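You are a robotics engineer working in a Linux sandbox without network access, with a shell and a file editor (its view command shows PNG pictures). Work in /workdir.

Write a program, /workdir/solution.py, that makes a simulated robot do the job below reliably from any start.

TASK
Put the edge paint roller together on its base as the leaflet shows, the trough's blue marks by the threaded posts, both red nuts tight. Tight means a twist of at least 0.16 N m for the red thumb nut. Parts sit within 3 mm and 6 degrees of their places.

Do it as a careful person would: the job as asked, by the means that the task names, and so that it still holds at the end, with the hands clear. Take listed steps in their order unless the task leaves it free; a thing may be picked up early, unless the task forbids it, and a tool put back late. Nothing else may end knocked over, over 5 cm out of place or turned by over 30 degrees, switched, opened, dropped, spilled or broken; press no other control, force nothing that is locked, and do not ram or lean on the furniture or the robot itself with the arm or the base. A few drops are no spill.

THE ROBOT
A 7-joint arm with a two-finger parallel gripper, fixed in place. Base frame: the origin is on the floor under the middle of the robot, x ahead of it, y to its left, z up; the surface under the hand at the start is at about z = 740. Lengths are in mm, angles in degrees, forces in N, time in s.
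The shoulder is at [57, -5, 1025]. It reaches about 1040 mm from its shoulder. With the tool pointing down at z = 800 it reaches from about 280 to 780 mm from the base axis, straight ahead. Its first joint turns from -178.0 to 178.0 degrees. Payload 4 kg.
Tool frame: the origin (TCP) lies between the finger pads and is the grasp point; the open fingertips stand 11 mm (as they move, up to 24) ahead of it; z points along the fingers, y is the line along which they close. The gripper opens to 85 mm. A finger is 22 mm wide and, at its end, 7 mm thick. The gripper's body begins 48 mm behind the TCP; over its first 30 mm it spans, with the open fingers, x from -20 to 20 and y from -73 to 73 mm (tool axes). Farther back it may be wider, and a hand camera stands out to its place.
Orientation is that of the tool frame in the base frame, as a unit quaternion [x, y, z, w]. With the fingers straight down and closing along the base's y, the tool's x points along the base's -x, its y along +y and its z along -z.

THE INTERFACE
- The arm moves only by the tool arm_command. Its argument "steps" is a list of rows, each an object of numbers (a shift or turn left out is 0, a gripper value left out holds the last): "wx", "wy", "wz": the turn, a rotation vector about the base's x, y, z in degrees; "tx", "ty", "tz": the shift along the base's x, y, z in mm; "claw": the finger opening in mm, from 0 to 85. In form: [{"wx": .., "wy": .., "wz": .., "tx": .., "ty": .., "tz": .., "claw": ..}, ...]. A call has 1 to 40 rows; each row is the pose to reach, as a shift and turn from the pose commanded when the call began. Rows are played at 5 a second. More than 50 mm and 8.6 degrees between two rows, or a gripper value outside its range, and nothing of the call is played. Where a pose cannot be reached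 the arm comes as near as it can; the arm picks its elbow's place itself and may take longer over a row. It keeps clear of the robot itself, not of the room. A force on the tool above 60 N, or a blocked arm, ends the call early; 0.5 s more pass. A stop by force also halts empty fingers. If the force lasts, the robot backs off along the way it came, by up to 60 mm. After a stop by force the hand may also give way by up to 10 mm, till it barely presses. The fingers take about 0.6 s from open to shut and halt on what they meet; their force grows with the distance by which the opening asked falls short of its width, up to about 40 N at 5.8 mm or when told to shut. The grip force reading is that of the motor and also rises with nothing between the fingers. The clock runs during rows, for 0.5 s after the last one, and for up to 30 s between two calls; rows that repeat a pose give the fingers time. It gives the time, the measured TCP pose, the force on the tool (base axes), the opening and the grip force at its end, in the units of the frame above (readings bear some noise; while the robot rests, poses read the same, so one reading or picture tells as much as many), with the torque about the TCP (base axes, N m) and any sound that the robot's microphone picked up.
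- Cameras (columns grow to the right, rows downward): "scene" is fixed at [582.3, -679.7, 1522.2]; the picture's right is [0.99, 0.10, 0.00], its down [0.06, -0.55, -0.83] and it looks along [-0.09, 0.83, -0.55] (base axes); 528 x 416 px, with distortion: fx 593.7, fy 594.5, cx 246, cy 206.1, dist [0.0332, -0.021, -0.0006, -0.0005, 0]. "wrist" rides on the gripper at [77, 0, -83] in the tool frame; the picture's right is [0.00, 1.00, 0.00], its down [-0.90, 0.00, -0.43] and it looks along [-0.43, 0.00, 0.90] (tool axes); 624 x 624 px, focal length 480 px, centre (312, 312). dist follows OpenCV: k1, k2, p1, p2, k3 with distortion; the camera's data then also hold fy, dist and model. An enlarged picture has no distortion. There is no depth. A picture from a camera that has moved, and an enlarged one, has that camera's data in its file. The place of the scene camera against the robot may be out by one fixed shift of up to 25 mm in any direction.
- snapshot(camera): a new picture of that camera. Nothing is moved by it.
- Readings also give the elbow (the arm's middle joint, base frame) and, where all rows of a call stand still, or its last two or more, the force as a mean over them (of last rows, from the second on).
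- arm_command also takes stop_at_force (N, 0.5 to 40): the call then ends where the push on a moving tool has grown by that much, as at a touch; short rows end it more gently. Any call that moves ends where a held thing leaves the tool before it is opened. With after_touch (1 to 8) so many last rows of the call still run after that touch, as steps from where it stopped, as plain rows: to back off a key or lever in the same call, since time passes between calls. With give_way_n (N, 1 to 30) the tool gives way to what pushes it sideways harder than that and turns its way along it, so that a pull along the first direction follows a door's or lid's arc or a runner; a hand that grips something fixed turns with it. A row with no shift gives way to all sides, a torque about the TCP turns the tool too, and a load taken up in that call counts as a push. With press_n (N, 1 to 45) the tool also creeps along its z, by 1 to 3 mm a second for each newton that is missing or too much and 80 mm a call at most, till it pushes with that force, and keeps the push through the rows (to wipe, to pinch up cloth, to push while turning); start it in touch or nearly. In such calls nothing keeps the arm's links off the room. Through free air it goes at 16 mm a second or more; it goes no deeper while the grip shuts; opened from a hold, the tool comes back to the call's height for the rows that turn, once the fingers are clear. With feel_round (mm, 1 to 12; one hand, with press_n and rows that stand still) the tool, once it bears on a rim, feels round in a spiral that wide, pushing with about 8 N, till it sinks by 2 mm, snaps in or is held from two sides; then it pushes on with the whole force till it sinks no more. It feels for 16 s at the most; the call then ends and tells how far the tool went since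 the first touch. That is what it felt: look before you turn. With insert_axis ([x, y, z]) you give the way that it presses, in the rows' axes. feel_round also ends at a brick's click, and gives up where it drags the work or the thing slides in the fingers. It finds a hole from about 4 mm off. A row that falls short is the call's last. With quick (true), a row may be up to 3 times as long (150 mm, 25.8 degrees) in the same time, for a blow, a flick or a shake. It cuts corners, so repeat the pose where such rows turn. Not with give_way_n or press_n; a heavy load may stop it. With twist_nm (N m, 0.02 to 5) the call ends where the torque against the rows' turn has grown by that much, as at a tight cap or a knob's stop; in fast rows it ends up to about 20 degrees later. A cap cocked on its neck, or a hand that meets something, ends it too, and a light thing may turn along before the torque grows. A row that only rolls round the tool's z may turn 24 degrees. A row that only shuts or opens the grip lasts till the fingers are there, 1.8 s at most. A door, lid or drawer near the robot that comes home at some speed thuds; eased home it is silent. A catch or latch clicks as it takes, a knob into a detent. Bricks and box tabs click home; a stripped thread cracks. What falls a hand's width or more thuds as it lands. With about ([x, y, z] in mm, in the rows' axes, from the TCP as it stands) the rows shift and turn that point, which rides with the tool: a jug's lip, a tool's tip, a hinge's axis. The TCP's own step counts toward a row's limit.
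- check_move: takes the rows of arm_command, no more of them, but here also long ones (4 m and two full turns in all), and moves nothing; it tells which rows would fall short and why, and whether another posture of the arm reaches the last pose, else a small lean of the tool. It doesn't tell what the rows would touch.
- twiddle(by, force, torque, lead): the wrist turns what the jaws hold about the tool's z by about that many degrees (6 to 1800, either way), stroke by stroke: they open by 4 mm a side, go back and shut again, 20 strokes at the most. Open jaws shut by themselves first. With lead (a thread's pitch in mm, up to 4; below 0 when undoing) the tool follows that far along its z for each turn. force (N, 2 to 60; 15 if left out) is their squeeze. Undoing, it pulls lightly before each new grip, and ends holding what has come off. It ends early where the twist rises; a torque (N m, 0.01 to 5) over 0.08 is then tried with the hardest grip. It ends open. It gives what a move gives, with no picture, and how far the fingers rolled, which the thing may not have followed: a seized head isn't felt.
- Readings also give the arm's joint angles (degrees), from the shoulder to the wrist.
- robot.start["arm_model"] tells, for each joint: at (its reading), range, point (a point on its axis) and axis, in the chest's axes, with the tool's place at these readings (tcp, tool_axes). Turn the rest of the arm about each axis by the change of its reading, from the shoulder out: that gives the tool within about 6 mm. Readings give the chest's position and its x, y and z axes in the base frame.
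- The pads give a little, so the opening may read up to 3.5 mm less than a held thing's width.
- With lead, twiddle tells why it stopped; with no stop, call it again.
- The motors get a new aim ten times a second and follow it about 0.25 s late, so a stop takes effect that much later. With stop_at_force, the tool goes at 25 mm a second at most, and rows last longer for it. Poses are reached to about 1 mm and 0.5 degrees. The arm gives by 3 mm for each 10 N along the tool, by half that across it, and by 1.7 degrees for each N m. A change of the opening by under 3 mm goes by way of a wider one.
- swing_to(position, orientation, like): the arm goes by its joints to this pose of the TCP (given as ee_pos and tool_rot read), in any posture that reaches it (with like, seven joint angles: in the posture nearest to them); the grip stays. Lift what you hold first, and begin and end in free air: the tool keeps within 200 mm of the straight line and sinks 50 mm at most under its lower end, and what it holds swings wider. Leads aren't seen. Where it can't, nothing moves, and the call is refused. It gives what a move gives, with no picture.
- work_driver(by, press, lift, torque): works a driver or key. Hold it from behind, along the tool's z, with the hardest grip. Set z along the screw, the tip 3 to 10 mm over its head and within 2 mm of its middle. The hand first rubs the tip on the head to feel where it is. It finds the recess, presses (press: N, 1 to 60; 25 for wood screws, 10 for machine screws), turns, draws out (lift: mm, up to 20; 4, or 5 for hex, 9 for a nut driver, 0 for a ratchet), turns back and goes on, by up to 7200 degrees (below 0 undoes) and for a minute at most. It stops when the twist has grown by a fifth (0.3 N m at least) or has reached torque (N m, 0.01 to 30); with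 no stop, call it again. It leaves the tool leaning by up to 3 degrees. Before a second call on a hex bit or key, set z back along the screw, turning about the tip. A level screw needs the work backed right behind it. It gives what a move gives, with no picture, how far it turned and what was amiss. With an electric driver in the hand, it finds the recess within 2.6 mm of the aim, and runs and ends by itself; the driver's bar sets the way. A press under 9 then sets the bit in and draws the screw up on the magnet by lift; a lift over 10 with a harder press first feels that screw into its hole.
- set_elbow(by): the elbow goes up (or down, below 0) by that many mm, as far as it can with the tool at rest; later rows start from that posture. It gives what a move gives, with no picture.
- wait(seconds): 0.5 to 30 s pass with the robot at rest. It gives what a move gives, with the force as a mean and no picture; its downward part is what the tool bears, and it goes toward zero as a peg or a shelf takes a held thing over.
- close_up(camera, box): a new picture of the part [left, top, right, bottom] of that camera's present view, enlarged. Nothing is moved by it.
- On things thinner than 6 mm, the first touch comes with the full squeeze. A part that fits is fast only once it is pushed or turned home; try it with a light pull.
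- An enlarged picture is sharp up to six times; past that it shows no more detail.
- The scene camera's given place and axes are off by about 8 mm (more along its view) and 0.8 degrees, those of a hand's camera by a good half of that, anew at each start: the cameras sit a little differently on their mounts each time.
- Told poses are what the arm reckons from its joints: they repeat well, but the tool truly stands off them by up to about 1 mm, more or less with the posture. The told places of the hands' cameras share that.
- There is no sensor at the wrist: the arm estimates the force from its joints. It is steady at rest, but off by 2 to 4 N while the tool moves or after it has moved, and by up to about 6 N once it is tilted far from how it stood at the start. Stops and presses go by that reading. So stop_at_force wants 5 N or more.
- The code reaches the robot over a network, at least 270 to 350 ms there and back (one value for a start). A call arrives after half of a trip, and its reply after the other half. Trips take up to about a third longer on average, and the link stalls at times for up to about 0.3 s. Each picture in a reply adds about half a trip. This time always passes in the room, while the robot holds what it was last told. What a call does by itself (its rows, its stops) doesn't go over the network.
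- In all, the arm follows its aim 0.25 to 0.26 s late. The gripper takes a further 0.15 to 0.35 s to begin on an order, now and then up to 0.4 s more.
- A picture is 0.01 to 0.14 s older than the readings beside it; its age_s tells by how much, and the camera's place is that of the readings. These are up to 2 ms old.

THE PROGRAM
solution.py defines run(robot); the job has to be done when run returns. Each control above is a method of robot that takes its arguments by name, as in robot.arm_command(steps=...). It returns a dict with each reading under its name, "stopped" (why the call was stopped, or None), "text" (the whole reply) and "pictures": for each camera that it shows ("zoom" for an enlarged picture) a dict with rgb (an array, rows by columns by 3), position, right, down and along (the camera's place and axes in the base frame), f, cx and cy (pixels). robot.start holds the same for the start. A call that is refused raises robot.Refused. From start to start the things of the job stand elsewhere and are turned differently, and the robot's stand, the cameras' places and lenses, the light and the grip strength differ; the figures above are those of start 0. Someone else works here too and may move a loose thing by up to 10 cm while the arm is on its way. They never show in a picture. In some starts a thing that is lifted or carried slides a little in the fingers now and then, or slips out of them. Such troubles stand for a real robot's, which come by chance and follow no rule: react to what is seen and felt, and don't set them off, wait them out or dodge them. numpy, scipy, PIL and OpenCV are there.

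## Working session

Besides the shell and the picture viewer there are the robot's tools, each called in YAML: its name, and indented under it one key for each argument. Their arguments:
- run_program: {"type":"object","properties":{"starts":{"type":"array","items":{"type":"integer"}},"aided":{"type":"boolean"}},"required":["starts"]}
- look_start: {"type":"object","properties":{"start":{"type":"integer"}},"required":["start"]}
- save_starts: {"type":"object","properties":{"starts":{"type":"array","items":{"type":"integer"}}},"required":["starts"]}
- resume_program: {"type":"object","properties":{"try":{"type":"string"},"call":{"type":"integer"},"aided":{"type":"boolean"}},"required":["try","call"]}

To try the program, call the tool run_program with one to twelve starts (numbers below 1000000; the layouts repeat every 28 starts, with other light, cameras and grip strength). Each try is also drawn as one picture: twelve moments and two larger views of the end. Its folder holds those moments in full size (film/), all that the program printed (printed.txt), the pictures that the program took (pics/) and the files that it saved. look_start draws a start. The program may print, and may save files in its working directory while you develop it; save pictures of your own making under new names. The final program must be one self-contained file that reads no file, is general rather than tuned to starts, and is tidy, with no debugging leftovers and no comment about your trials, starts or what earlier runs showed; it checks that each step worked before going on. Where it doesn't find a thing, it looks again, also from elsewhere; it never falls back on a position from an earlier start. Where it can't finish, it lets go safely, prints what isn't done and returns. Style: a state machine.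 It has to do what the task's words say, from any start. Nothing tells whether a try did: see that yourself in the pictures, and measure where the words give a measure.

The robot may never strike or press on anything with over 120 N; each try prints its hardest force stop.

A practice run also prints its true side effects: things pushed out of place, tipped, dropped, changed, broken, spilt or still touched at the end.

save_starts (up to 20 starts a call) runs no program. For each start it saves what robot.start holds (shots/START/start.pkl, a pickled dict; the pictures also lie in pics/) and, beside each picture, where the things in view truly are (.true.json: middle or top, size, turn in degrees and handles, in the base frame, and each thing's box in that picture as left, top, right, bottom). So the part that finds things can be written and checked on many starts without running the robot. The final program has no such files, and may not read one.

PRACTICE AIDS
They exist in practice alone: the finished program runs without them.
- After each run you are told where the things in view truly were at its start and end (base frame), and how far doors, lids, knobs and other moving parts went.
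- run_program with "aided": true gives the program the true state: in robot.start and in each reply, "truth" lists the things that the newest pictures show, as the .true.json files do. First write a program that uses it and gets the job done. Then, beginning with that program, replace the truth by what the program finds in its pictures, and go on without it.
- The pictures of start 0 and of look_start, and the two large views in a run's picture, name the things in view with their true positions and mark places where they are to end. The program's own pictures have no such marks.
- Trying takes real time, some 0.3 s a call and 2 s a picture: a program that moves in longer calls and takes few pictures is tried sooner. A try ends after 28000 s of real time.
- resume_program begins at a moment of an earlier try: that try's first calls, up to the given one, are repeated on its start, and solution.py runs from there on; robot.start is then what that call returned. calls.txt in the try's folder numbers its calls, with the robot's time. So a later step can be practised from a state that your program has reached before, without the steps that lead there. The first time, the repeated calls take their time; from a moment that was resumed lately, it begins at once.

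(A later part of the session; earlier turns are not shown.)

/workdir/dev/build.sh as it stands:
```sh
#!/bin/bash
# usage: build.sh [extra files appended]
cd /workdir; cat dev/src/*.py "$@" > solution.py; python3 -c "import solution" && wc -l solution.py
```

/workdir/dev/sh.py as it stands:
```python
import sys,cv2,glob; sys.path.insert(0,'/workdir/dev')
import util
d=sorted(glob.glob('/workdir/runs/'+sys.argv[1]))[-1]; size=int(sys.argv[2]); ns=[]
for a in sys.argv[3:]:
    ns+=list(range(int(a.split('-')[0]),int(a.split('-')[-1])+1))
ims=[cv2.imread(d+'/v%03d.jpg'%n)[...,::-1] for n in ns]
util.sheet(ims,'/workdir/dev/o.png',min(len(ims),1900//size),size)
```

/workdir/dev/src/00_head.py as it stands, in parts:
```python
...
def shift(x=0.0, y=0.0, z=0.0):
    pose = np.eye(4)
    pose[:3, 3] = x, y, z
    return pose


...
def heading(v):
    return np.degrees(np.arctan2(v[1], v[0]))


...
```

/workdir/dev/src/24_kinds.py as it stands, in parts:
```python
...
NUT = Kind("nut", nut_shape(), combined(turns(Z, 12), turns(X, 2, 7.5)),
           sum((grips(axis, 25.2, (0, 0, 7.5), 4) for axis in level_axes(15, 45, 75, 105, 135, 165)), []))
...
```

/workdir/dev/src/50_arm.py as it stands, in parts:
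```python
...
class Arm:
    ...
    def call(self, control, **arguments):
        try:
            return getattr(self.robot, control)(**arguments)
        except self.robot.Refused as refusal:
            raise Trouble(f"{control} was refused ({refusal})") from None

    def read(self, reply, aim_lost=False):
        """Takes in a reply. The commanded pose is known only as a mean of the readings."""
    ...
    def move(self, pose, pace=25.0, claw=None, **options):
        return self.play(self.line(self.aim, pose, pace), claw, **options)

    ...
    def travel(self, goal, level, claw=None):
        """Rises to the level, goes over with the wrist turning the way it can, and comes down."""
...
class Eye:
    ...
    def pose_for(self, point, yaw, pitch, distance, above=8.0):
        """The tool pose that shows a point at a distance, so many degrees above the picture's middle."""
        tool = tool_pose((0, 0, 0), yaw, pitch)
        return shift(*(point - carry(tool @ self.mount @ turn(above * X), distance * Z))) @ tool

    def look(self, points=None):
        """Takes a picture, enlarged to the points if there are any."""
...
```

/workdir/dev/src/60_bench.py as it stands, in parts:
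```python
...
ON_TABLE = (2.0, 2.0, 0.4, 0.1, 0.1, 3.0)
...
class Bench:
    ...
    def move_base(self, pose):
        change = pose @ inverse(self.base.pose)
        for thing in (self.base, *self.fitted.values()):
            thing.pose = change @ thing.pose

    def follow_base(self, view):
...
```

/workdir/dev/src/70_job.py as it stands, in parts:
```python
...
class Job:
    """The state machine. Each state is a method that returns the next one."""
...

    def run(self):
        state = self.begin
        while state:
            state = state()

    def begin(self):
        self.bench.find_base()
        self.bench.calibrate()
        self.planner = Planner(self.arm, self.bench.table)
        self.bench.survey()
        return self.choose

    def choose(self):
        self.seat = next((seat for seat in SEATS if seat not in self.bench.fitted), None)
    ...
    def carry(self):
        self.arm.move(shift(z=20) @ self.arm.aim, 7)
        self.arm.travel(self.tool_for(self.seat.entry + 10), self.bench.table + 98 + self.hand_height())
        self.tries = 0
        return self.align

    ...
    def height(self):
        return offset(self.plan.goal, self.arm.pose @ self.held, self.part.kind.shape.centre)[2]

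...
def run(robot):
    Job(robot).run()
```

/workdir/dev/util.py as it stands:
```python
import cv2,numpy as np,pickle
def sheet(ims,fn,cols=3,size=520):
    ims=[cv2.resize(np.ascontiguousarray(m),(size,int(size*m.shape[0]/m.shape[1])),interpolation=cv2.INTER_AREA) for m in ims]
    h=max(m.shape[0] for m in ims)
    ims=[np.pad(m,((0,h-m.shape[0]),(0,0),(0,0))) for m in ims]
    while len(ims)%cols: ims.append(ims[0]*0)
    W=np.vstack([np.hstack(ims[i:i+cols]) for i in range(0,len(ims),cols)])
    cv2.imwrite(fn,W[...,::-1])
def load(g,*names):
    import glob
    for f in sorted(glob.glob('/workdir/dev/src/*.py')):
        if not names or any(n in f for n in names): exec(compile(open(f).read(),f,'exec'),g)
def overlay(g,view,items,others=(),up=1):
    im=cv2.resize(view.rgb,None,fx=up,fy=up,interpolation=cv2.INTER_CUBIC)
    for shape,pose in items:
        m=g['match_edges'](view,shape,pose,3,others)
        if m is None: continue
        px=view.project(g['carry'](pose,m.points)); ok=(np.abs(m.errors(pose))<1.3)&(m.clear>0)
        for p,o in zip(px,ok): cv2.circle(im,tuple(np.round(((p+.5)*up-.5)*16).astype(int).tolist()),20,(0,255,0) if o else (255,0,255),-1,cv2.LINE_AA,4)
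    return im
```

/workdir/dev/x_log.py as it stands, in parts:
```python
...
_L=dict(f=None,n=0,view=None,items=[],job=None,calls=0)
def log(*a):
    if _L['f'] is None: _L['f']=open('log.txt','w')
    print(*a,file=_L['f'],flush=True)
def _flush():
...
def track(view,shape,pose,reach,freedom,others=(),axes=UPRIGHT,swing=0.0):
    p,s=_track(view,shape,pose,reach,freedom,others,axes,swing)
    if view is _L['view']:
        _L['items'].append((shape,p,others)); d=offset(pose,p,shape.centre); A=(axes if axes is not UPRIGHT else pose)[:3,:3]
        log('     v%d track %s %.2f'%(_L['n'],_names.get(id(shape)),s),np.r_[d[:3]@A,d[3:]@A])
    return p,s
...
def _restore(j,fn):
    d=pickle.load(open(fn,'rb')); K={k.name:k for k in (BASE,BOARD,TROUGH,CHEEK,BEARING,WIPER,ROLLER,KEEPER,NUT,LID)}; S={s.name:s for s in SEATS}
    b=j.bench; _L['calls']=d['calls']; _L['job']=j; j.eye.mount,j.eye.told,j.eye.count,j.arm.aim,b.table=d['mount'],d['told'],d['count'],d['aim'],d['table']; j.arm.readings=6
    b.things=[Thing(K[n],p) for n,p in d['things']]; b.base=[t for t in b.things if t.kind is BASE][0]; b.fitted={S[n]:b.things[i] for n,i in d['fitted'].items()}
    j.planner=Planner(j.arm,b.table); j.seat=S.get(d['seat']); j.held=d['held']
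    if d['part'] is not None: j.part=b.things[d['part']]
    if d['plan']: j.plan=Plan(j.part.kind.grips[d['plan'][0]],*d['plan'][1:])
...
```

View /workdir/dev/o.png

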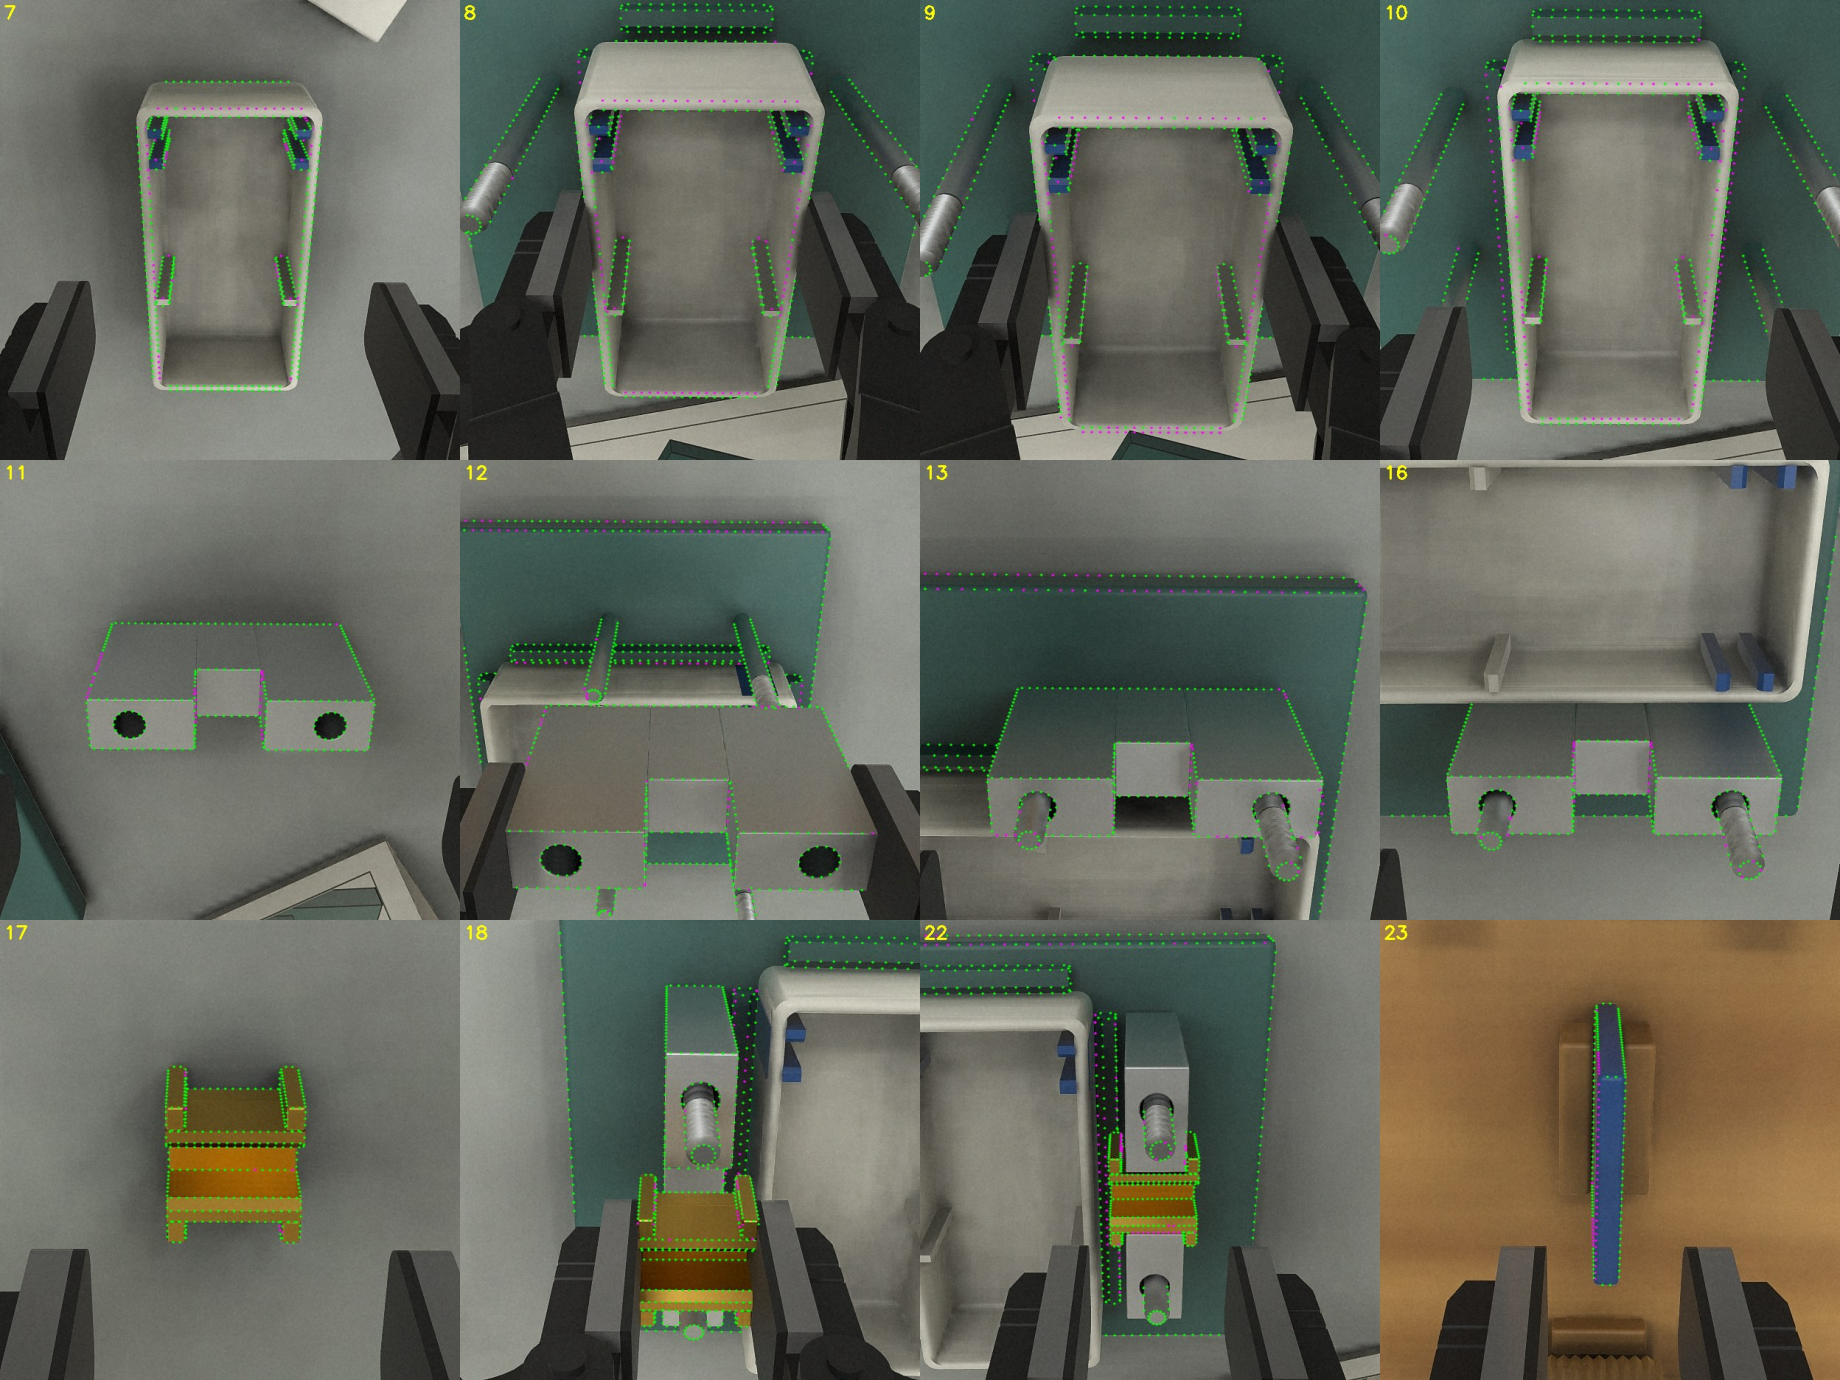

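```bash
cd /workdir && tail -5 runs/013_start2/calls.txt | cut -c1-300; tail -3 runs/013_start2/log.txt; ls runs/013_start2 | head -20
```

```text
80 223.4 s close_up
81 227.1 s arm_command
82 228.8 s arm_command
83 230.2 s arm_command
84 231.3 s arm_command
#82 t=229 carry [wiper] w=4.8 h=-10.7
     #84 arm_command {} stop: stopped in row 1: the held thing left the tool; the commanded pose is now the measured one z 820.1 F [1.3, -1.2, 1.7] w 0.0 18.2 {'stopped in row 1': 'the held thing left the tool; the commanded pose is now the measured one'}
  TROUBLE the arm was stopped on its way (stopped in row 1: the held thing left the tool; the commanded pose is now the measured one)
calls.txt
film
film.png
log.txt
pics
printed.txt
s013.pkl
s019.pkl
s021.pkl
s026.pkl
s035.pkl
s040.pkl
s048.pkl
s053.pkl
s059.pkl
s064.pkl
s071.pkl
s076.pkl
solution.py
v001.jpg
```

```bash
cd /workdir && python3 - <<'E'
f='dev/src/70_job.py'; s=open(f).read()
s=s.replace('''    def run(self):
        state = self.begin
        while state:
            state = state()
''','''    def run(self):
        state, setbacks = self.begin, 0
        while state:
            try:
                state = state()
            except Trouble:
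                setbacks += 1
                state = self.recover if setbacks < 4 else None

    def recover(self):
        self.arm.move(shift(z=30) @ self.arm.aim, 10)
        return self.choose
''')
open(f,'w').write(s)
E
cat > dev/resume.sh <<'E'
#!/bin/bash
# resume.sh RUN CALL STATE [extras]
r=$1; c=$2; st=$3; shift 3
printf "\n\ndef _begin(self):\n    _restore(self,'/workdir/runs/$r/s%03d.pkl'); return self.$st\nJob.begin=_begin\n" $c > /workdir/dev/x_resume.py
/workdir/dev/build.sh dev/x_log.py "$@" dev/x_resume.py
E
chmod +x dev/resume.sh; dev/resume.sh 013_start2 76 choose
```

```text
1312 solution.py
```

resume_program:
  try: "013_start2"
  call: 76
  aided: true

```text
start 2: the program crashed; ended at 208 s after 0 calls; force stops 0; side effects: none; picture: runs/014_start2/film.png
truly, at the start (base frame, mm): roller base middle [508.0, 337.0, 780.0], turned 120.0 degrees; white paint trough middle [320.0, 269.0, 755.0], turned -110.0 degrees; roller cheek middle [415.0, 459.0, 763.0], turned 13.0 degrees; brass bearing middle [253.0, 408.0, 748.0], turned 4.0 degrees; black bearing keeper middle [531.0, 106.0, 758.0], turned -43.0 degrees; roller cheek middle [290.0, 445.0, 763.0], turned -131.0 degrees; brass bearing middle [456.0, 187.0, 748.0], turned -100.0 degrees; black bearing keeper middle [577.0, 62.0, 758.0], turned -43.0 degrees; grooved roller middle [667.0, 204.0, 768.0], turned -43.0 degrees; blue wiper middle [609.0, 143.0, 767.0], turned 47.0 degrees; trough lid middle [400.0, 206.0, 752.0], turned 40.0 degrees; red thumb nut middle [469.0, 45.0, 747.0], turned -80.0 degrees; red thumb nut middle [520.0, 10.0, 747.0], turned -12.0 degrees; roller parts board middle [609.0, 143.0, 750.0], turned -43.0 degrees
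truly, at the end (base frame, mm): roller base middle [508.0, 337.0, 780.0], turned 120.0 degrees; white paint trough middle [508.0, 337.0, 769.0], turned 120.0 degrees; roller cheek middle [517.0, 294.0, 777.0], turned 120.0 degrees; brass bearing middle [517.0, 294.0, 792.0], turned -60.0 degrees; black bearing keeper middle [531.0, 106.0, 758.0], turned -43.0 degrees; roller cheek middle [476.0, 367.0, 777.0], turned -60.0 degrees; brass bearing middle [476.0, 367.0, 792.0], turned -60.0 degrees; black bearing keeper middle [577.0, 62.0, 758.0], turned -43.0 degrees; grooved roller middle [667.0, 204.0, 768.0], turned -43.0 degrees; blue wiper middle [609.0, 143.0, 767.0], turned 47.0 degrees; trough lid middle [400.0, 206.0, 752.0], turned 40.0 degrees; red thumb nut middle [469.0, 45.0, 747.0], turned -80.0 degrees; red thumb nut middle [520.0, 10.0, 747.0], turned -12.0 degrees; leaflet middle [689.0, 451.0, 873.0], turned -44.0 degrees; roller parts board middle [609.0, 143.0, 750.0], turned -43.0 degrees; brass corner stud middle [251.0, 576.0, 753.0], turned -45.0 degrees
Traceback (most recent call last):
  File "solution.py", line 1234, in run
    Job(robot).run()
    ~~~^^^^^^^
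  File "solution.py", line 1108, in __init__
    self.eye = Eye(robot, self.arm)
               ~~~^^^^^^^^^^^^^^^^^
  File "solution.py", line 866, in __init__
    self.lens = robot.start["pictures"]["wrist"]
                ~~~~~~~~~~~~~~~~~~~~~~~^^^^^^^^^
KeyError: 'wrist'
```

```bash
cd /workdir && cut -c1-170 runs/014*/log.txt | grep -v "stop: None"; tail -3 runs/014*/calls.txt; head -3 runs/014*/calls.txt
```

```text
74 206.0 s arm_command
75 207.8 s arm_command
76 208.2 s close_up
1 8.2 s swing_to
2 11.2 s arm_command
3 11.5 s close_upcut: 'runs/014*/log.txt': No such file or directory
```

```bash
cd /workdir && cat >> dev/x_log.py <<'E'
_run=run
def run(robot):
    pickle.dump(robot.start,open('start.pkl','wb')); _run(robot)
E
cp shots/2/start.pkl runs/013_start2/
cat > dev/resume.sh <<'E'
#!/bin/bash
# resume.sh RUN CALL STATE [extras]
r=$1; c=$2; st=$3; shift 3
cat > /workdir/dev/x_resume.py <<F


def _begin(self):
    self.arm.read(self.arm.robot.wait(seconds=0.5),True)
    _restore(self,'/workdir/runs/$r/s%03d.pkl'%$c); _L['calls']+=1; return self.$st
Job.begin=_begin
_run2=run
def run(robot):
    robot.start=pickle.load(open('/workdir/runs/$r/start.pkl','rb')); _run2(robot)
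F
/workdir/dev/build.sh dev/x_log.py "$@" dev/x_resume.py
E
dev/resume.sh 013_start2 76 choose
```

```text
1319 solution.py
```

resume_program:
  try: "013_start2"
  call: 76
  aided: true

```text
start 2: the program ran to its end; ended at 355 s after 62 calls; force stops 0; side effects: none; picture: runs/015_start2/film.png
truly, at the start (base frame, mm): roller base middle [508.0, 337.0, 780.0], turned 120.0 degrees; white paint trough middle [320.0, 269.0, 755.0], turned -110.0 degrees; roller cheek middle [415.0, 459.0, 763.0], turned 13.0 degrees; brass bearing middle [253.0, 408.0, 748.0], turned 4.0 degrees; black bearing keeper middle [531.0, 106.0, 758.0], turned -43.0 degrees; roller cheek middle [290.0, 445.0, 763.0], turned -131.0 degrees; brass bearing middle [456.0, 187.0, 748.0], turned -100.0 degrees; black bearing keeper middle [577.0, 62.0, 758.0], turned -43.0 degrees; grooved roller middle [667.0, 204.0, 768.0], turned -43.0 degrees; blue wiper middle [609.0, 143.0, 767.0], turned 47.0 degrees; trough lid middle [400.0, 206.0, 752.0], turned 40.0 degrees; red thumb nut middle [469.0, 45.0, 747.0], turned -80.0 degrees; red thumb nut middle [520.0, 10.0, 747.0], turned -12.0 degrees; roller parts board middle [609.0, 143.0, 750.0], turned -43.0 degrees
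truly, at the end (base frame, mm): roller base middle [508.0, 337.0, 780.0], turned 120.0 degrees; white paint trough middle [508.0, 337.0, 769.0], turned 120.0 degrees; roller cheek middle [517.0, 294.0, 777.0], turned 120.0 degrees; brass bearing middle [517.0, 293.0, 792.0], turned -61.0 degrees; black bearing keeper middle [518.0, 293.0, 804.0], turned 120.0 degrees; roller cheek middle [476.0, 367.0, 777.0], turned -60.0 degrees; brass bearing middle [476.0, 367.0, 792.0], turned -60.0 degrees; black bearing keeper middle [510.0, 363.0, 796.0], turned -67.0 degrees; grooved roller middle [497.0, 329.0, 793.0], turned -61.0 degrees; blue wiper middle [473.0, 317.0, 779.0], turned 121.0 degrees; trough lid middle [400.0, 206.0, 752.0], turned 40.0 degrees; red thumb nut middle [469.0, 45.0, 747.0], turned -80.0 degrees; red thumb nut middle [520.0, 10.0, 747.0], turned -12.0 degrees; leaflet middle [689.0, 451.0, 873.0], turned -44.0 degrees; roller parts board middle [609.0, 142.0, 750.0], turned -43.0 degrees; brass corner stud middle [251.0, 576.0, 753.0], turned -45.0 degrees
```

```bash
cd /workdir && cut -c1-170 runs/015*/log.txt | grep -v "stop: None"; tail -1 runs/015*/calls.txt
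```

```text
#77 t=210 choose [right bearing] w=26.8 h=44.4
#77 t=210 approach [wiper] w=26.8 h=71.4
     v1 track wiper 0.89 [-0.7  -0.15 -0.05  0.02  0.   -0.08]
#81 t=224 grasp [wiper] w=21.2 h=59.8
#83 t=230 carry [wiper] w=4.8 h=-11.1
#85 t=236 align [wiper] w=4.8 h=36.4
     v2 track wiper 0.93 [-0.07 -0.34 -0.03 -0.3   0.29  0.38]
     v2 track base 0.83 [-0.08  0.3  -0.15  0.01 -0.02  0.11]
     v2 track trough 0.93 [ 0.05 -0.04  0.11 -0.15  0.05 -0.07]
#86 t=236 insert [wiper] w=4.8 h=36.8
#87 t=241 release [wiper] w=4.8 h=1.3
#89 t=244 verify [wiper] w=10.8 h=44.4
     v3 track base 0.80 [ 0.21  0.   -0.02 -0.01  0.   -0.02]
     v3 track wiper 0.89 [ 0.87  0.12  0.04 -0.19  0.    0.38]
#90 t=244 choose [wiper] w=10.8 h=44.4
#90 t=244 approach [roller] w=10.8 h=30.3
     v4 track roller 0.75 [-0.4   0.06 -0.07  0.    0.01 -0.1 ]
#92 t=250 grasp [roller] w=46.0 h=18.2
#94 t=255 carry [roller] w=30.0 h=-24.5
#96 t=260 align [roller] w=30.0 h=23.4
     v5 track roller 0.90 [ 0.08  0.39 -0.02 -0.09  0.12 -2.32]
     v5 track base 0.93 [-0.17 -0.29 -0.31 -0.    0.01  0.08]
     v5 track bearing 0.91 [ 0.05  0.01 -0.02 -0.02 -0.03  0.26]
     v5 track bearing 0.92 [-0.07  0.02 -0.02 -0.07  0.02 -0.24]
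#97 t=260 insert [roller] w=30.0 h=23.3
#98 t=265 release [roller] w=30.0 h=0.2
#100 t=268 verify [roller] w=36.4 h=44.3
     v6 track base 0.94 [-0.09  0.05 -0.24 -0.01  0.01  0.  ]
     v6 track roller 0.90 [ 0.22 -0.28  0.04 -0.02  0.02 -0.12]
#101 t=268 choose [roller] w=36.4 h=44.3
#101 t=268 approach [left keeper] w=36.4 h=15.3
     v7 track keeper 0.97 [-0.11 -0.73 -0.24 -0.   -0.   -0.05]
#104 t=281 grasp [left keeper] w=84.0 h=-34.4
#106 t=286 carry [left keeper] w=68.0 h=-46.4
#109 t=297 align [left keeper] w=68.0 h=31.4
     v8 track keeper 0.95 [-0.36  0.14 -0.02  0.03  0.02  0.41]
     v8 track base 0.88 [ 0.43  0.09 -0.23  0.04 -0.08 -0.12]
#110 t=297 insert [left keeper] w=68.0 h=31.3
#111 t=302 release [left keeper] w=68.0 h=-0.4
#113 t=305 verify [left keeper] w=74.8 h=44.8
     v9 track base 0.92 [ 0.2   0.28 -0.34  0.02 -0.08  0.02]
     v9 track keeper 0.94 [-0.56  0.63  0.02  0.05  0.04 -0.23]
#114 t=305 choose [left keeper] w=74.8 h=44.8
#114 t=305 approach [right keeper] w=74.8 h=44.8
     v10 track keeper 0.98 [ 0.53 -0.05 -0.3  -0.   -0.   -0.06]
#117 t=315 grasp [right keeper] w=84.8 h=-1.2
#119 t=321 carry [right keeper] w=68.0 h=-46.1
#122 t=332 align [right keeper] w=68.0 h=30.7
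     v11 track keeper 0.95 [-0.54  0.52 -0.05  0.   -0.31  0.53]
     v11 track base 0.92 [-0.49 -0.06  0.26  0.01 -0.02  0.06]
#123 t=332 insert [right keeper] w=68.0 h=29.6
     #124 arm_command {'stop_at_force': 7} stop: stopped in row 10: the force on the tool changed by as much as was asked; the commanded pose now lies on the row's line, 
#125 t=336 align [right keeper] w=68.0 h=27.5
     v12 track keeper 0.96 [ 0.04 -0.04 -0.01  0.02  0.02 -0.03]
     v12 track base 0.75 [ 1.38  0.63  0.88  0.07 -0.05  0.31]
#126 t=336 insert [right keeper] w=68.0 h=26.9
     #127 arm_command {'stop_at_force': 7} stop: stopped in row 9: the force on the tool changed by as much as was asked; the commanded pose now lies on the row's line, a
#128 t=341 align [right keeper] w=68.0 h=26.8
     v13 track keeper 0.95 [-0.03  0.02 -0.03  0.12  0.08 -0.05]
     v13 track base 0.41 [ 1.64  1.53  0.03 -0.   -0.    0.25]
  TROUBLE base not there
#129 t=341 recover [right keeper] w=68.0 h=26.8
#130 t=343 choose [right keeper] w=68.0 h=57.7
#130 t=343 approach [right keeper] w=68.0 h=58.6
     v14 track keeper 0.21 [ 4.83 -0.32  0.02  0.    0.   -0.04]
  TROUBLE part not there
#132 t=346 recover [right keeper] w=84.8 h=71.8
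#133 t=348 choose [right keeper] w=84.8 h=102.1
#133 t=348 approach [right keeper] w=84.8 h=102.1
     v15 track keeper 0.19 [ 3.92 -0.84  0.    0.   -0.   -0.24]
  TROUBLE part not there
#135 t=350 recover [right keeper] w=84.8 h=71.7
#136 t=352 choose [right keeper] w=84.8 h=101.8
#136 t=352 approach [right keeper] w=84.8 h=101.8
     v16 track keeper 0.22 [ 4.88 -1.86  0.01  0.   -0.   -0.06]
  TROUBLE part not there
138 354.3 s close_up
```

```bash
cd /workdir && grep "#12[47] arm" runs/015*/log.txt | cut -c1-330; python3 dev/sh.py 015_start2 620 5 8 9 11-13
```

```text
     #124 arm_command {'stop_at_force': 7} stop: stopped in row 10: the force on the tool changed by as much as was asked; the commanded pose now lies on the row's line, as far along as the tool got z 839.2 F [1.3, -1.1, 1.9] w 68.0 19.6 {'stopped in row 10': "the force on the tool changed by as much as was asked; the commanded 
     #127 arm_command {'stop_at_force': 7} stop: stopped in row 9: the force on the tool changed by as much as was asked; the commanded pose now lies on the row's line, as far along as the tool got z 839.1 F [-0.8, 0.4, 0.3] w 68.0 19.9 {'stopped in row 9': "the force on the tool changed by as much as was asked; the commanded po
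```

View /workdir/dev/o.png

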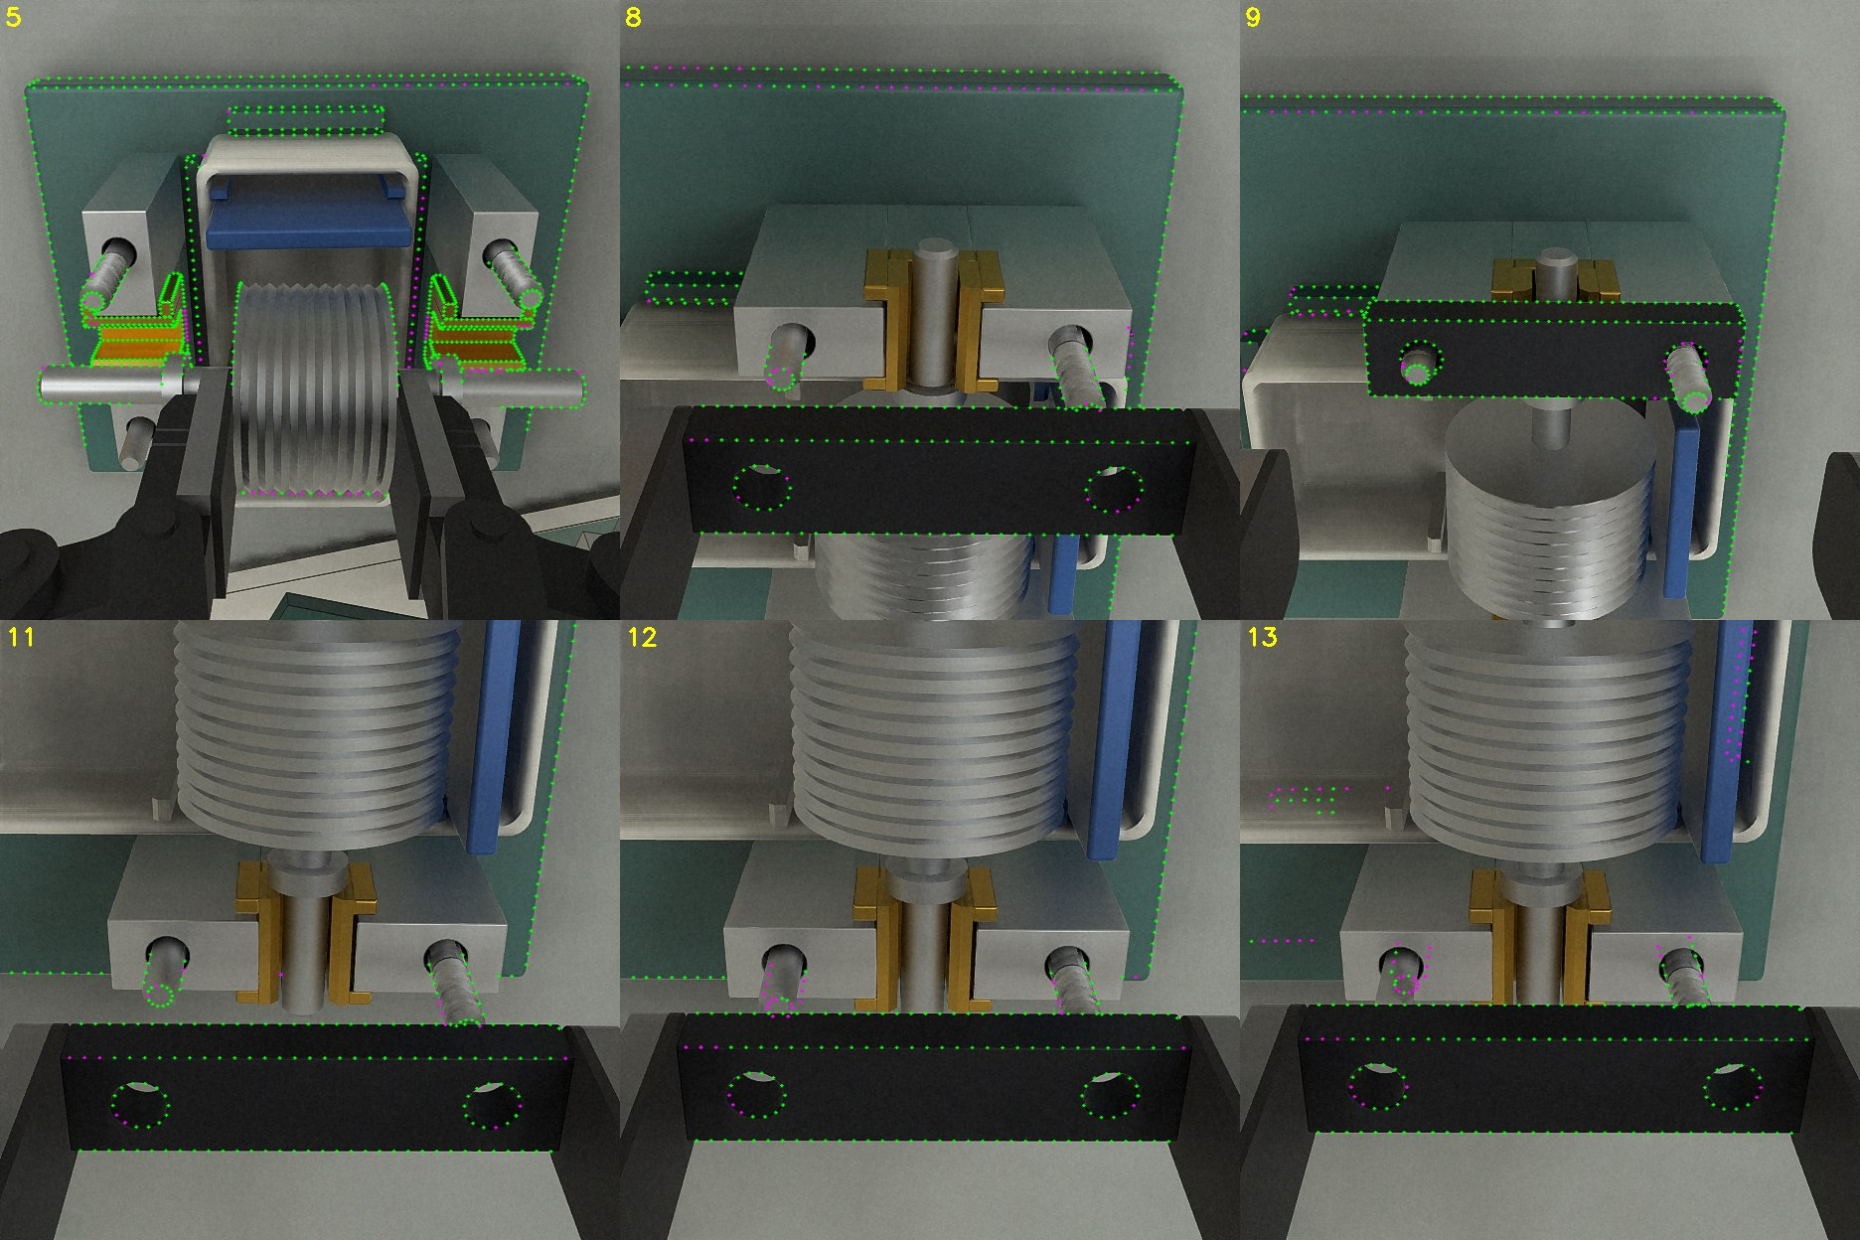

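```bash
cd /workdir && python3 - <<'E'
import pickle,numpy as np
for n in (101,114,122,125,128):
    d=pickle.load(open(f'runs/015_start2/s{n}.pkl','rb')); R=d['things'][0][1][:3,:3]; print(n,np.abs(R@R.T-np.eye(3)).max())
f='dev/src/60_bench.py'; s=open(f).read()
s=s.replace('''        for thing in (self.base, *self.fitted.values()):
            thing.pose = change @ thing.pose
''','''        self.base.pose = pose
        for thing in self.fitted.values():
            thing.pose = change @ thing.pose
''')
open(f,'w').write(s)
E
cp runs/013_start2/start.pkl runs/015_start2/; dev/resume.sh 015_start2 101 choose
```

```text
101 0.00013325576087241942
114 0.0047911414272628905
122 0.0047911414272628905
125 0.02832965575186297
128 0.15617664656405972
1320 solution.py
```

resume_program:
  try: "015_start2"
  call: 101
  aided: true

```text
start 2: the program ran to its end; ended at 384 s after 43 calls; force stops 0; side effects: ed nut0 is still touched; picture: runs/016_start2/film.png
truly, at the start (base frame, mm): roller base middle [508.0, 337.0, 780.0], turned 120.0 degrees; white paint trough middle [320.0, 269.0, 755.0], turned -110.0 degrees; roller cheek middle [415.0, 459.0, 763.0], turned 13.0 degrees; brass bearing middle [253.0, 408.0, 748.0], turned 4.0 degrees; black bearing keeper middle [531.0, 106.0, 758.0], turned -43.0 degrees; roller cheek middle [290.0, 445.0, 763.0], turned -131.0 degrees; brass bearing middle [456.0, 187.0, 748.0], turned -100.0 degrees; black bearing keeper middle [577.0, 62.0, 758.0], turned -43.0 degrees; grooved roller middle [667.0, 204.0, 768.0], turned -43.0 degrees; blue wiper middle [609.0, 143.0, 767.0], turned 47.0 degrees; trough lid middle [400.0, 206.0, 752.0], turned 40.0 degrees; red thumb nut middle [469.0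, 45.0, 747.0], turned -80.0 degrees; red thumb nut middle [520.0, 10.0, 747.0], turned -12.0 degrees; roller parts board middle [609.0, 143.0, 750.0], turned -43.0 degrees
truly, at the end (base frame, mm): roller base middle [508.0, 337.0, 780.0], turned 120.0 degrees; white paint trough middle [508.0, 337.0, 769.0], turned 120.0 degrees; roller cheek middle [517.0, 294.0, 777.0], turned 120.0 degrees; brass bearing middle [517.0, 294.0, 792.0], turned -61.0 degrees; black bearing keeper middle [517.0, 294.0, 804.0], turned 119.0 degrees; roller cheek middle [476.0, 367.0, 777.0], turned -60.0 degrees; brass bearing middle [476.0, 367.0, 792.0], turned -60.0 degrees; black bearing keeper middle [476.0, 366.0, 804.0], turned 120.0 degrees; grooved roller middle [496.0, 330.0, 793.0], turned -61.0 degrees; blue wiper middle [473.0, 317.0, 779.0], turned 121.0 degrees; trough lid middle [400.0, 206.0, 752.0], turned 40.0 degrees; red thumb nut middle [497.0, 282.0, 821.0], turned 59.0 degrees; red thumb nut middle [520.0, 10.0, 747.0], turned -12.0 degrees; roller parts board middle [609.0, 142.0, 750.0], turned -43.0 degrees; leaflet middle [689.0, 451.0, 873.0], turned -44.0 degrees; brass corner stud middle [219.0, 545.0, 753.0], turned -45.0 degrees
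```

```bash
cd /workdir && cut -c1-170 runs/016*/log.txt | grep -v "stop: None"; tail -1 runs/016*/calls.txt
```

```text
#102 t=270 choose [roller] w=36.4 h=44.1
#102 t=270 approach [left keeper] w=36.4 h=15.1
     v1 track keeper 0.97 [ 0.01 -0.68 -0.13 -0.    0.   -0.06]
#105 t=282 grasp [left keeper] w=84.0 h=-34.6
#107 t=288 carry [left keeper] w=68.0 h=-45.8
#110 t=298 align [left keeper] w=68.0 h=30.4
     v2 track keeper 0.94 [-0.4   0.74  0.    0.07 -0.04  0.45]
     v2 track base 0.86 [ 0.53  0.35 -0.34  0.07 -0.09 -0.12]
#111 t=298 insert [left keeper] w=68.0 h=29.8
#112 t=303 release [left keeper] w=68.0 h=-0.6
#114 t=306 verify [left keeper] w=74.8 h=45.1
     v3 track base 0.91 [ 0.14  0.03 -0.47  0.02 -0.11  0.01]
     v3 track keeper 0.98 [-0.27  0.82 -0.01  0.04  0.05 -0.44]
#115 t=306 choose [left keeper] w=74.8 h=45.1
#115 t=306 approach [right keeper] w=74.8 h=45.1
     v4 track keeper 0.99 [ 0.48 -0.05 -0.16 -0.   -0.   -0.05]
#118 t=316 grasp [right keeper] w=84.8 h=-1.3
#120 t=322 carry [right keeper] w=68.0 h=-45.9
#123 t=333 align [right keeper] w=68.0 h=31.3
     v5 track keeper 0.91 [-0.06  0.49 -0.07 -0.12  0.08  0.32]
     v5 track base 0.88 [-0.92 -0.06 -0.09 -0.01  0.03  0.02]
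#124 t=333 insert [right keeper] w=68.0 h=30.6
#126 t=339 align [right keeper] w=68.0 h=23.0
     v6 track keeper 0.93 [-0.03  0.03  0.03 -0.    0.01  0.04]
     v6 track base 0.94 [ 0.27 -0.17 -0.16 -0.01  0.    0.03]
#127 t=339 insert [right keeper] w=68.0 h=23.0
     #128 arm_command {'stop_at_force': 7} stop: stopped in row 13: the force on the tool changed by as much as was asked; the commanded pose now lies on the row's line, 
#129 t=345 align [right keeper] w=68.0 h=27.0
     v7 track keeper 0.93 [ 0.04 -0.06  0.01 -0.02 -0.01 -0.03]
     v7 track base 0.87 [-0.1  -0.02 -0.02 -0.01  0.02 -0.  ]
#130 t=345 insert [right keeper] w=68.0 h=26.9
#131 t=349 release [right keeper] w=68.0 h=-0.9
#133 t=352 verify [right keeper] w=74.8 h=44.4
     v8 track base 0.83 [ 0.35  0.04  0.02 -0.01  0.04  0.05]
     v8 track keeper 0.98 [-0.25  0.59 -0.1   0.02  0.   -0.06]
#134 t=352 choose [right keeper] w=74.8 h=44.4
#134 t=352 approach [left nut] w=74.8 h=36.3
     v9 track nut 0.79 [ 0.5  -0.23 -0.01 -0.    0.   -0.18]
#137 t=364 grasp [left nut] w=41.6 h=-14.6
#139 t=369 carry [left nut] w=25.2 h=-68.2
#142 t=380 align [left nut] w=25.2 h=23.5
     v10 track nut 0.79 [ 0.33 -0.67  0.1  -0.27  0.01 -0.07]
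     v10 track base 0.94 [ 0.04 -0.03 -0.31 -0.01 -0.01  0.07]
#143 t=380 insert [left nut] w=25.2 h=24.6
     #144 arm_command {'stop_at_force': 7} stop: stopped in row 14: the force on the tool changed by as much as was asked; the commanded pose now lies on the row's line, 
#144 t=384 tighten [left nut] w=24.8 h=6.7
144 384.3 s arm_command
```

```bash
cd /workdir && grep -E "#(12[4-8]|144) arm" runs/016*/log.txt | sed 's/the commanded pose now lies[^z]*z/ z/' | cut -c1-220; python3 dev/sh.py 016_start2 620 5 6 10
```

```text
     #125 arm_command {'stop_at_force': 7} stop: None z 822.4 F [-0.4, 0.8, 4.0] w 68.0 20.4 {}
     #128 arm_command {'stop_at_force': 7} stop: stopped in row 13: the force on the tool changed by as much as was asked;  z 822.1 F [-0.5, -2.7, 1.3] w 68.0 19.8 {'stopped in row 13': "the force on the tool changed by 
     #144 arm_command {'stop_at_force': 7} stop: stopped in row 14: the force on the tool changed by as much as was asked;  z 841.4 F [1.8, -1.5, 0.8] w 24.8 18.1 {'stopped in row 14': "the force on the tool changed by a
```

View /workdir/dev/o.png

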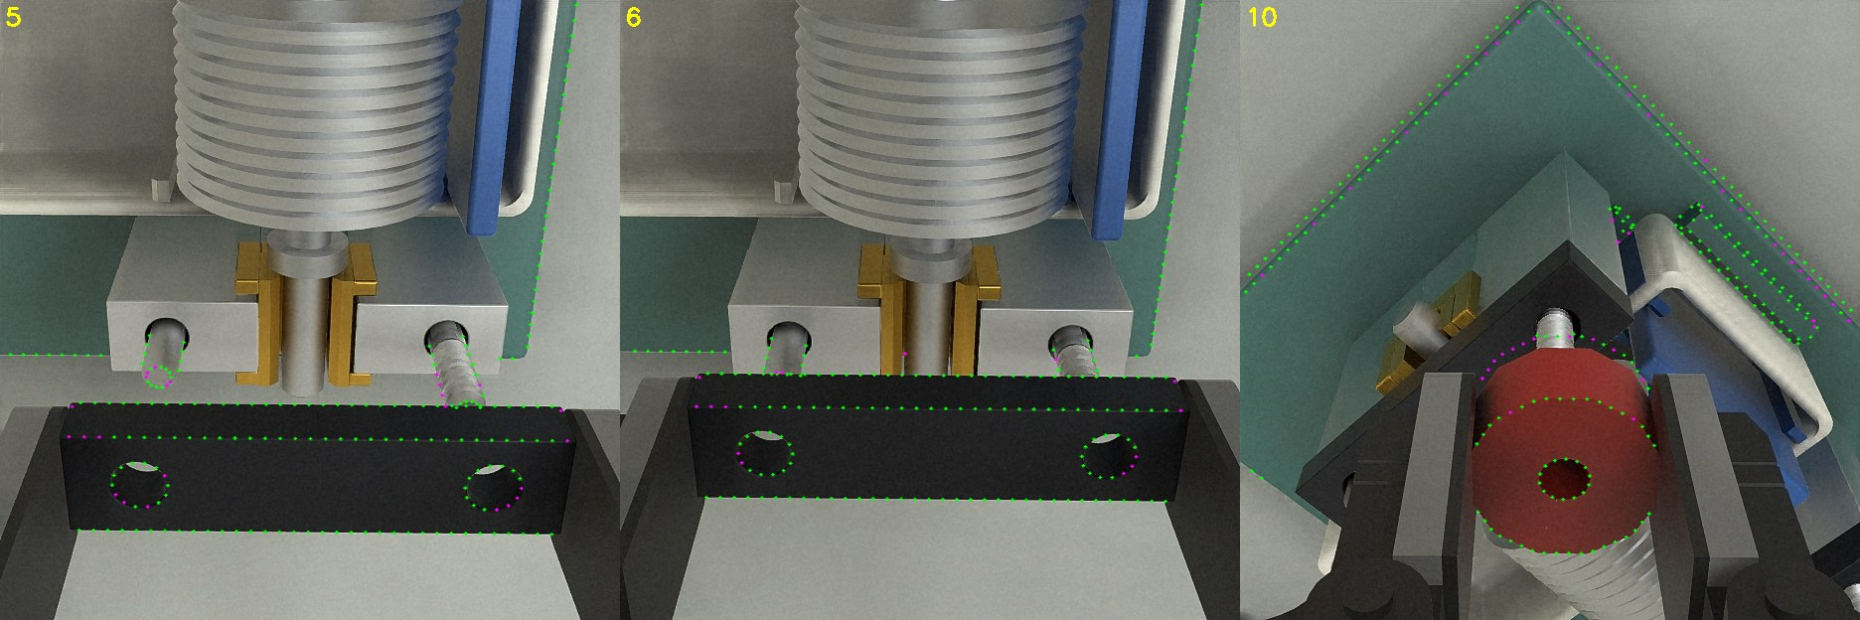

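```bash
cd /workdir && cp runs/013_start2/start.pkl runs/016_start2/; cat > dev/x_exp.py <<'E'


def _tighten(self):
    arm=self.arm
    for i in range(3):
        r=arm.call('twiddle',by=1800,lead=1,torque=0.25,force=15); log(r['text']); arm.read(r,True); log('h',self.height())
        if 'twist' in r['text'].split('ee_pos')[0] and i>0: break
    arm.move(shift(z=50)@arm.aim,10,claw=45)
    b=self.bench
    for pt in (carry(b.base.pose,(-42,37,75)), [t for t in b.things if t.kind is NUT and t is not self.part][0].middle):
        out=heading(pt-arm.shoulder)
        arm.travel(self.eye.pose_for(pt,out,-42,190,0),900,85)
        self.eye.look(pt+22*np.vstack([X,Y,Z,-X,-Y,-Z]))
        if pt[2]<760:
            t=[t for t in b.things if t.kind is NUT and t is not self.part][0]
            track(_L['view'],NUT.shape,t.pose,2,ON_TABLE)
    _flush()
Job.tighten=_tighten
E
dev/resume.sh 016_start2 144 tighten dev/x_exp.py
```

```text
1338 solution.py
```

resume_program:
  try: "016_start2"
  call: 144
  aided: true

```text
start 2: the program ran to its end; ended at 652 s after 18 calls; force stops 0; side effects: none; picture: runs/017_start2/film.png
truly, at the start (base frame, mm): roller base middle [508.0, 337.0, 780.0], turned 120.0 degrees; white paint trough middle [320.0, 269.0, 755.0], turned -110.0 degrees; roller cheek middle [415.0, 459.0, 763.0], turned 13.0 degrees; brass bearing middle [253.0, 408.0, 748.0], turned 4.0 degrees; black bearing keeper middle [531.0, 106.0, 758.0], turned -43.0 degrees; roller cheek middle [290.0, 445.0, 763.0], turned -131.0 degrees; brass bearing middle [456.0, 187.0, 748.0], turned -100.0 degrees; black bearing keeper middle [577.0, 62.0, 758.0], turned -43.0 degrees; grooved roller middle [667.0, 204.0, 768.0], turned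 -43.0 degrees; blue wiper middle [609.0, 143.0, 767.0], turned 47.0 degrees; trough lid middle [400.0, 206.0, 752.0], turned 40.0 degrees; red thumb nut middle [469.0, 45.0, 747.0], turned -80.0 degrees; red thumb nut middle [520.0, 10.0, 747.0], turned -12.0 degrees; roller parts board middle [609.0, 143.0, 750.0], turned -43.0 degrees
truly, at the end (base frame, mm): roller base middle [508.0, 337.0, 780.0], turned 120.0 degrees; white paint trough middle [507.0, 337.0, 769.0], turned 120.0 degrees; roller cheek middle [517.0, 294.0, 777.0], turned 120.0 degrees; brass bearing middle [517.0, 294.0, 792.0], turned -61.0 degrees; black bearing keeper middle [517.0, 294.0, 804.0], turned 119.0 degrees; roller cheek middle [476.0, 367.0, 777.0], turned -60.0 degrees; brass bearing middle [476.0, 366.0, 792.0], turned -60.0 degrees; black bearing keeper middle [476.0, 366.0, 804.0], turned 120.0 degrees; grooved roller middle [496.0, 330.0, 793.0], turned -61.0 degrees; blue wiper middle [472.0, 317.0, 779.0], turned 121.0 degrees; trough lid middle [400.0, 206.0, 752.0], turned 40.0 degrees; red thumb nut middle [497.0, 282.0, 815.0], turned 24.0 degrees; red thumb nut middle [520.0, 10.0, 747.0], turned -12.0 degrees; roller parts board middle [609.0, 142.0, 750.0], turned -43.0 degrees; leaflet middle [689.0, 451.0, 873.0], turned -44.0 degrees; brass corner stud middle [219.0, 545.0, 753.0], turned -45.0 degrees
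```

```bash
cd /workdir && grep -v "^ *#1" runs/017*/log.txt | cut -c1-420 | grep -v -E "^(chest|elbow|tool_rot|joint|truth)"; python3 dev/sh.py 017_start2 620 1 2
```

```text
clock: 445.9
ee_pos: [496.6, 282.5, 840.5]
contact_force: [1.2, 0.1, 0.6]
mean force: [1.23, 0.45, 0.09]
ft_torque: [0.19, 0.09, -0.07]
gripper_width: 37.2
finger_force: 0.0
fingers rolled: 780.0
strokes: 5
h 5.7495871783385155
clock: 517.7
ee_pos: [496.5, 282.5, 837.6]
contact_force: [-0.6, -0.1, -0.5]
mean force: [-0.74, -0.08, -0.49]
ft_torque: [0.14, -0.12, -0.18]
gripper_width: 37.2
finger_force: 0.0
fingers rolled: 900.0
strokes: 6
h 2.8539836311133513
clock: 578.1
ee_pos: [496.9, 282.1, 836.0]
contact_force: [-0.5, -0.5, -0.9]
mean force: [-1.33, 0.1, -1.22]
ft_torque: [0.2, 0.01, -0.03]
gripper_width: 37.2
finger_force: 0.1
fingers rolled: 515.0
strokes: 6
stopped: the twist at the wrist rose to the torque asked for
h 1.2594291017728665
     v2 track nut 0.38 [-0.55  3.04 -0.05  0.05 -0.02 -6.56]
  TROUBLE part not there
     v3 track nut 0.25 [-0.52  3.14 -0.05  0.03 -0.01 -3.99]
  TROUBLE part not there
     v4 track nut 0.29 [-0.48  3.1  -0.03  0.01 -0.   -0.76]
  TROUBLE part not there
```

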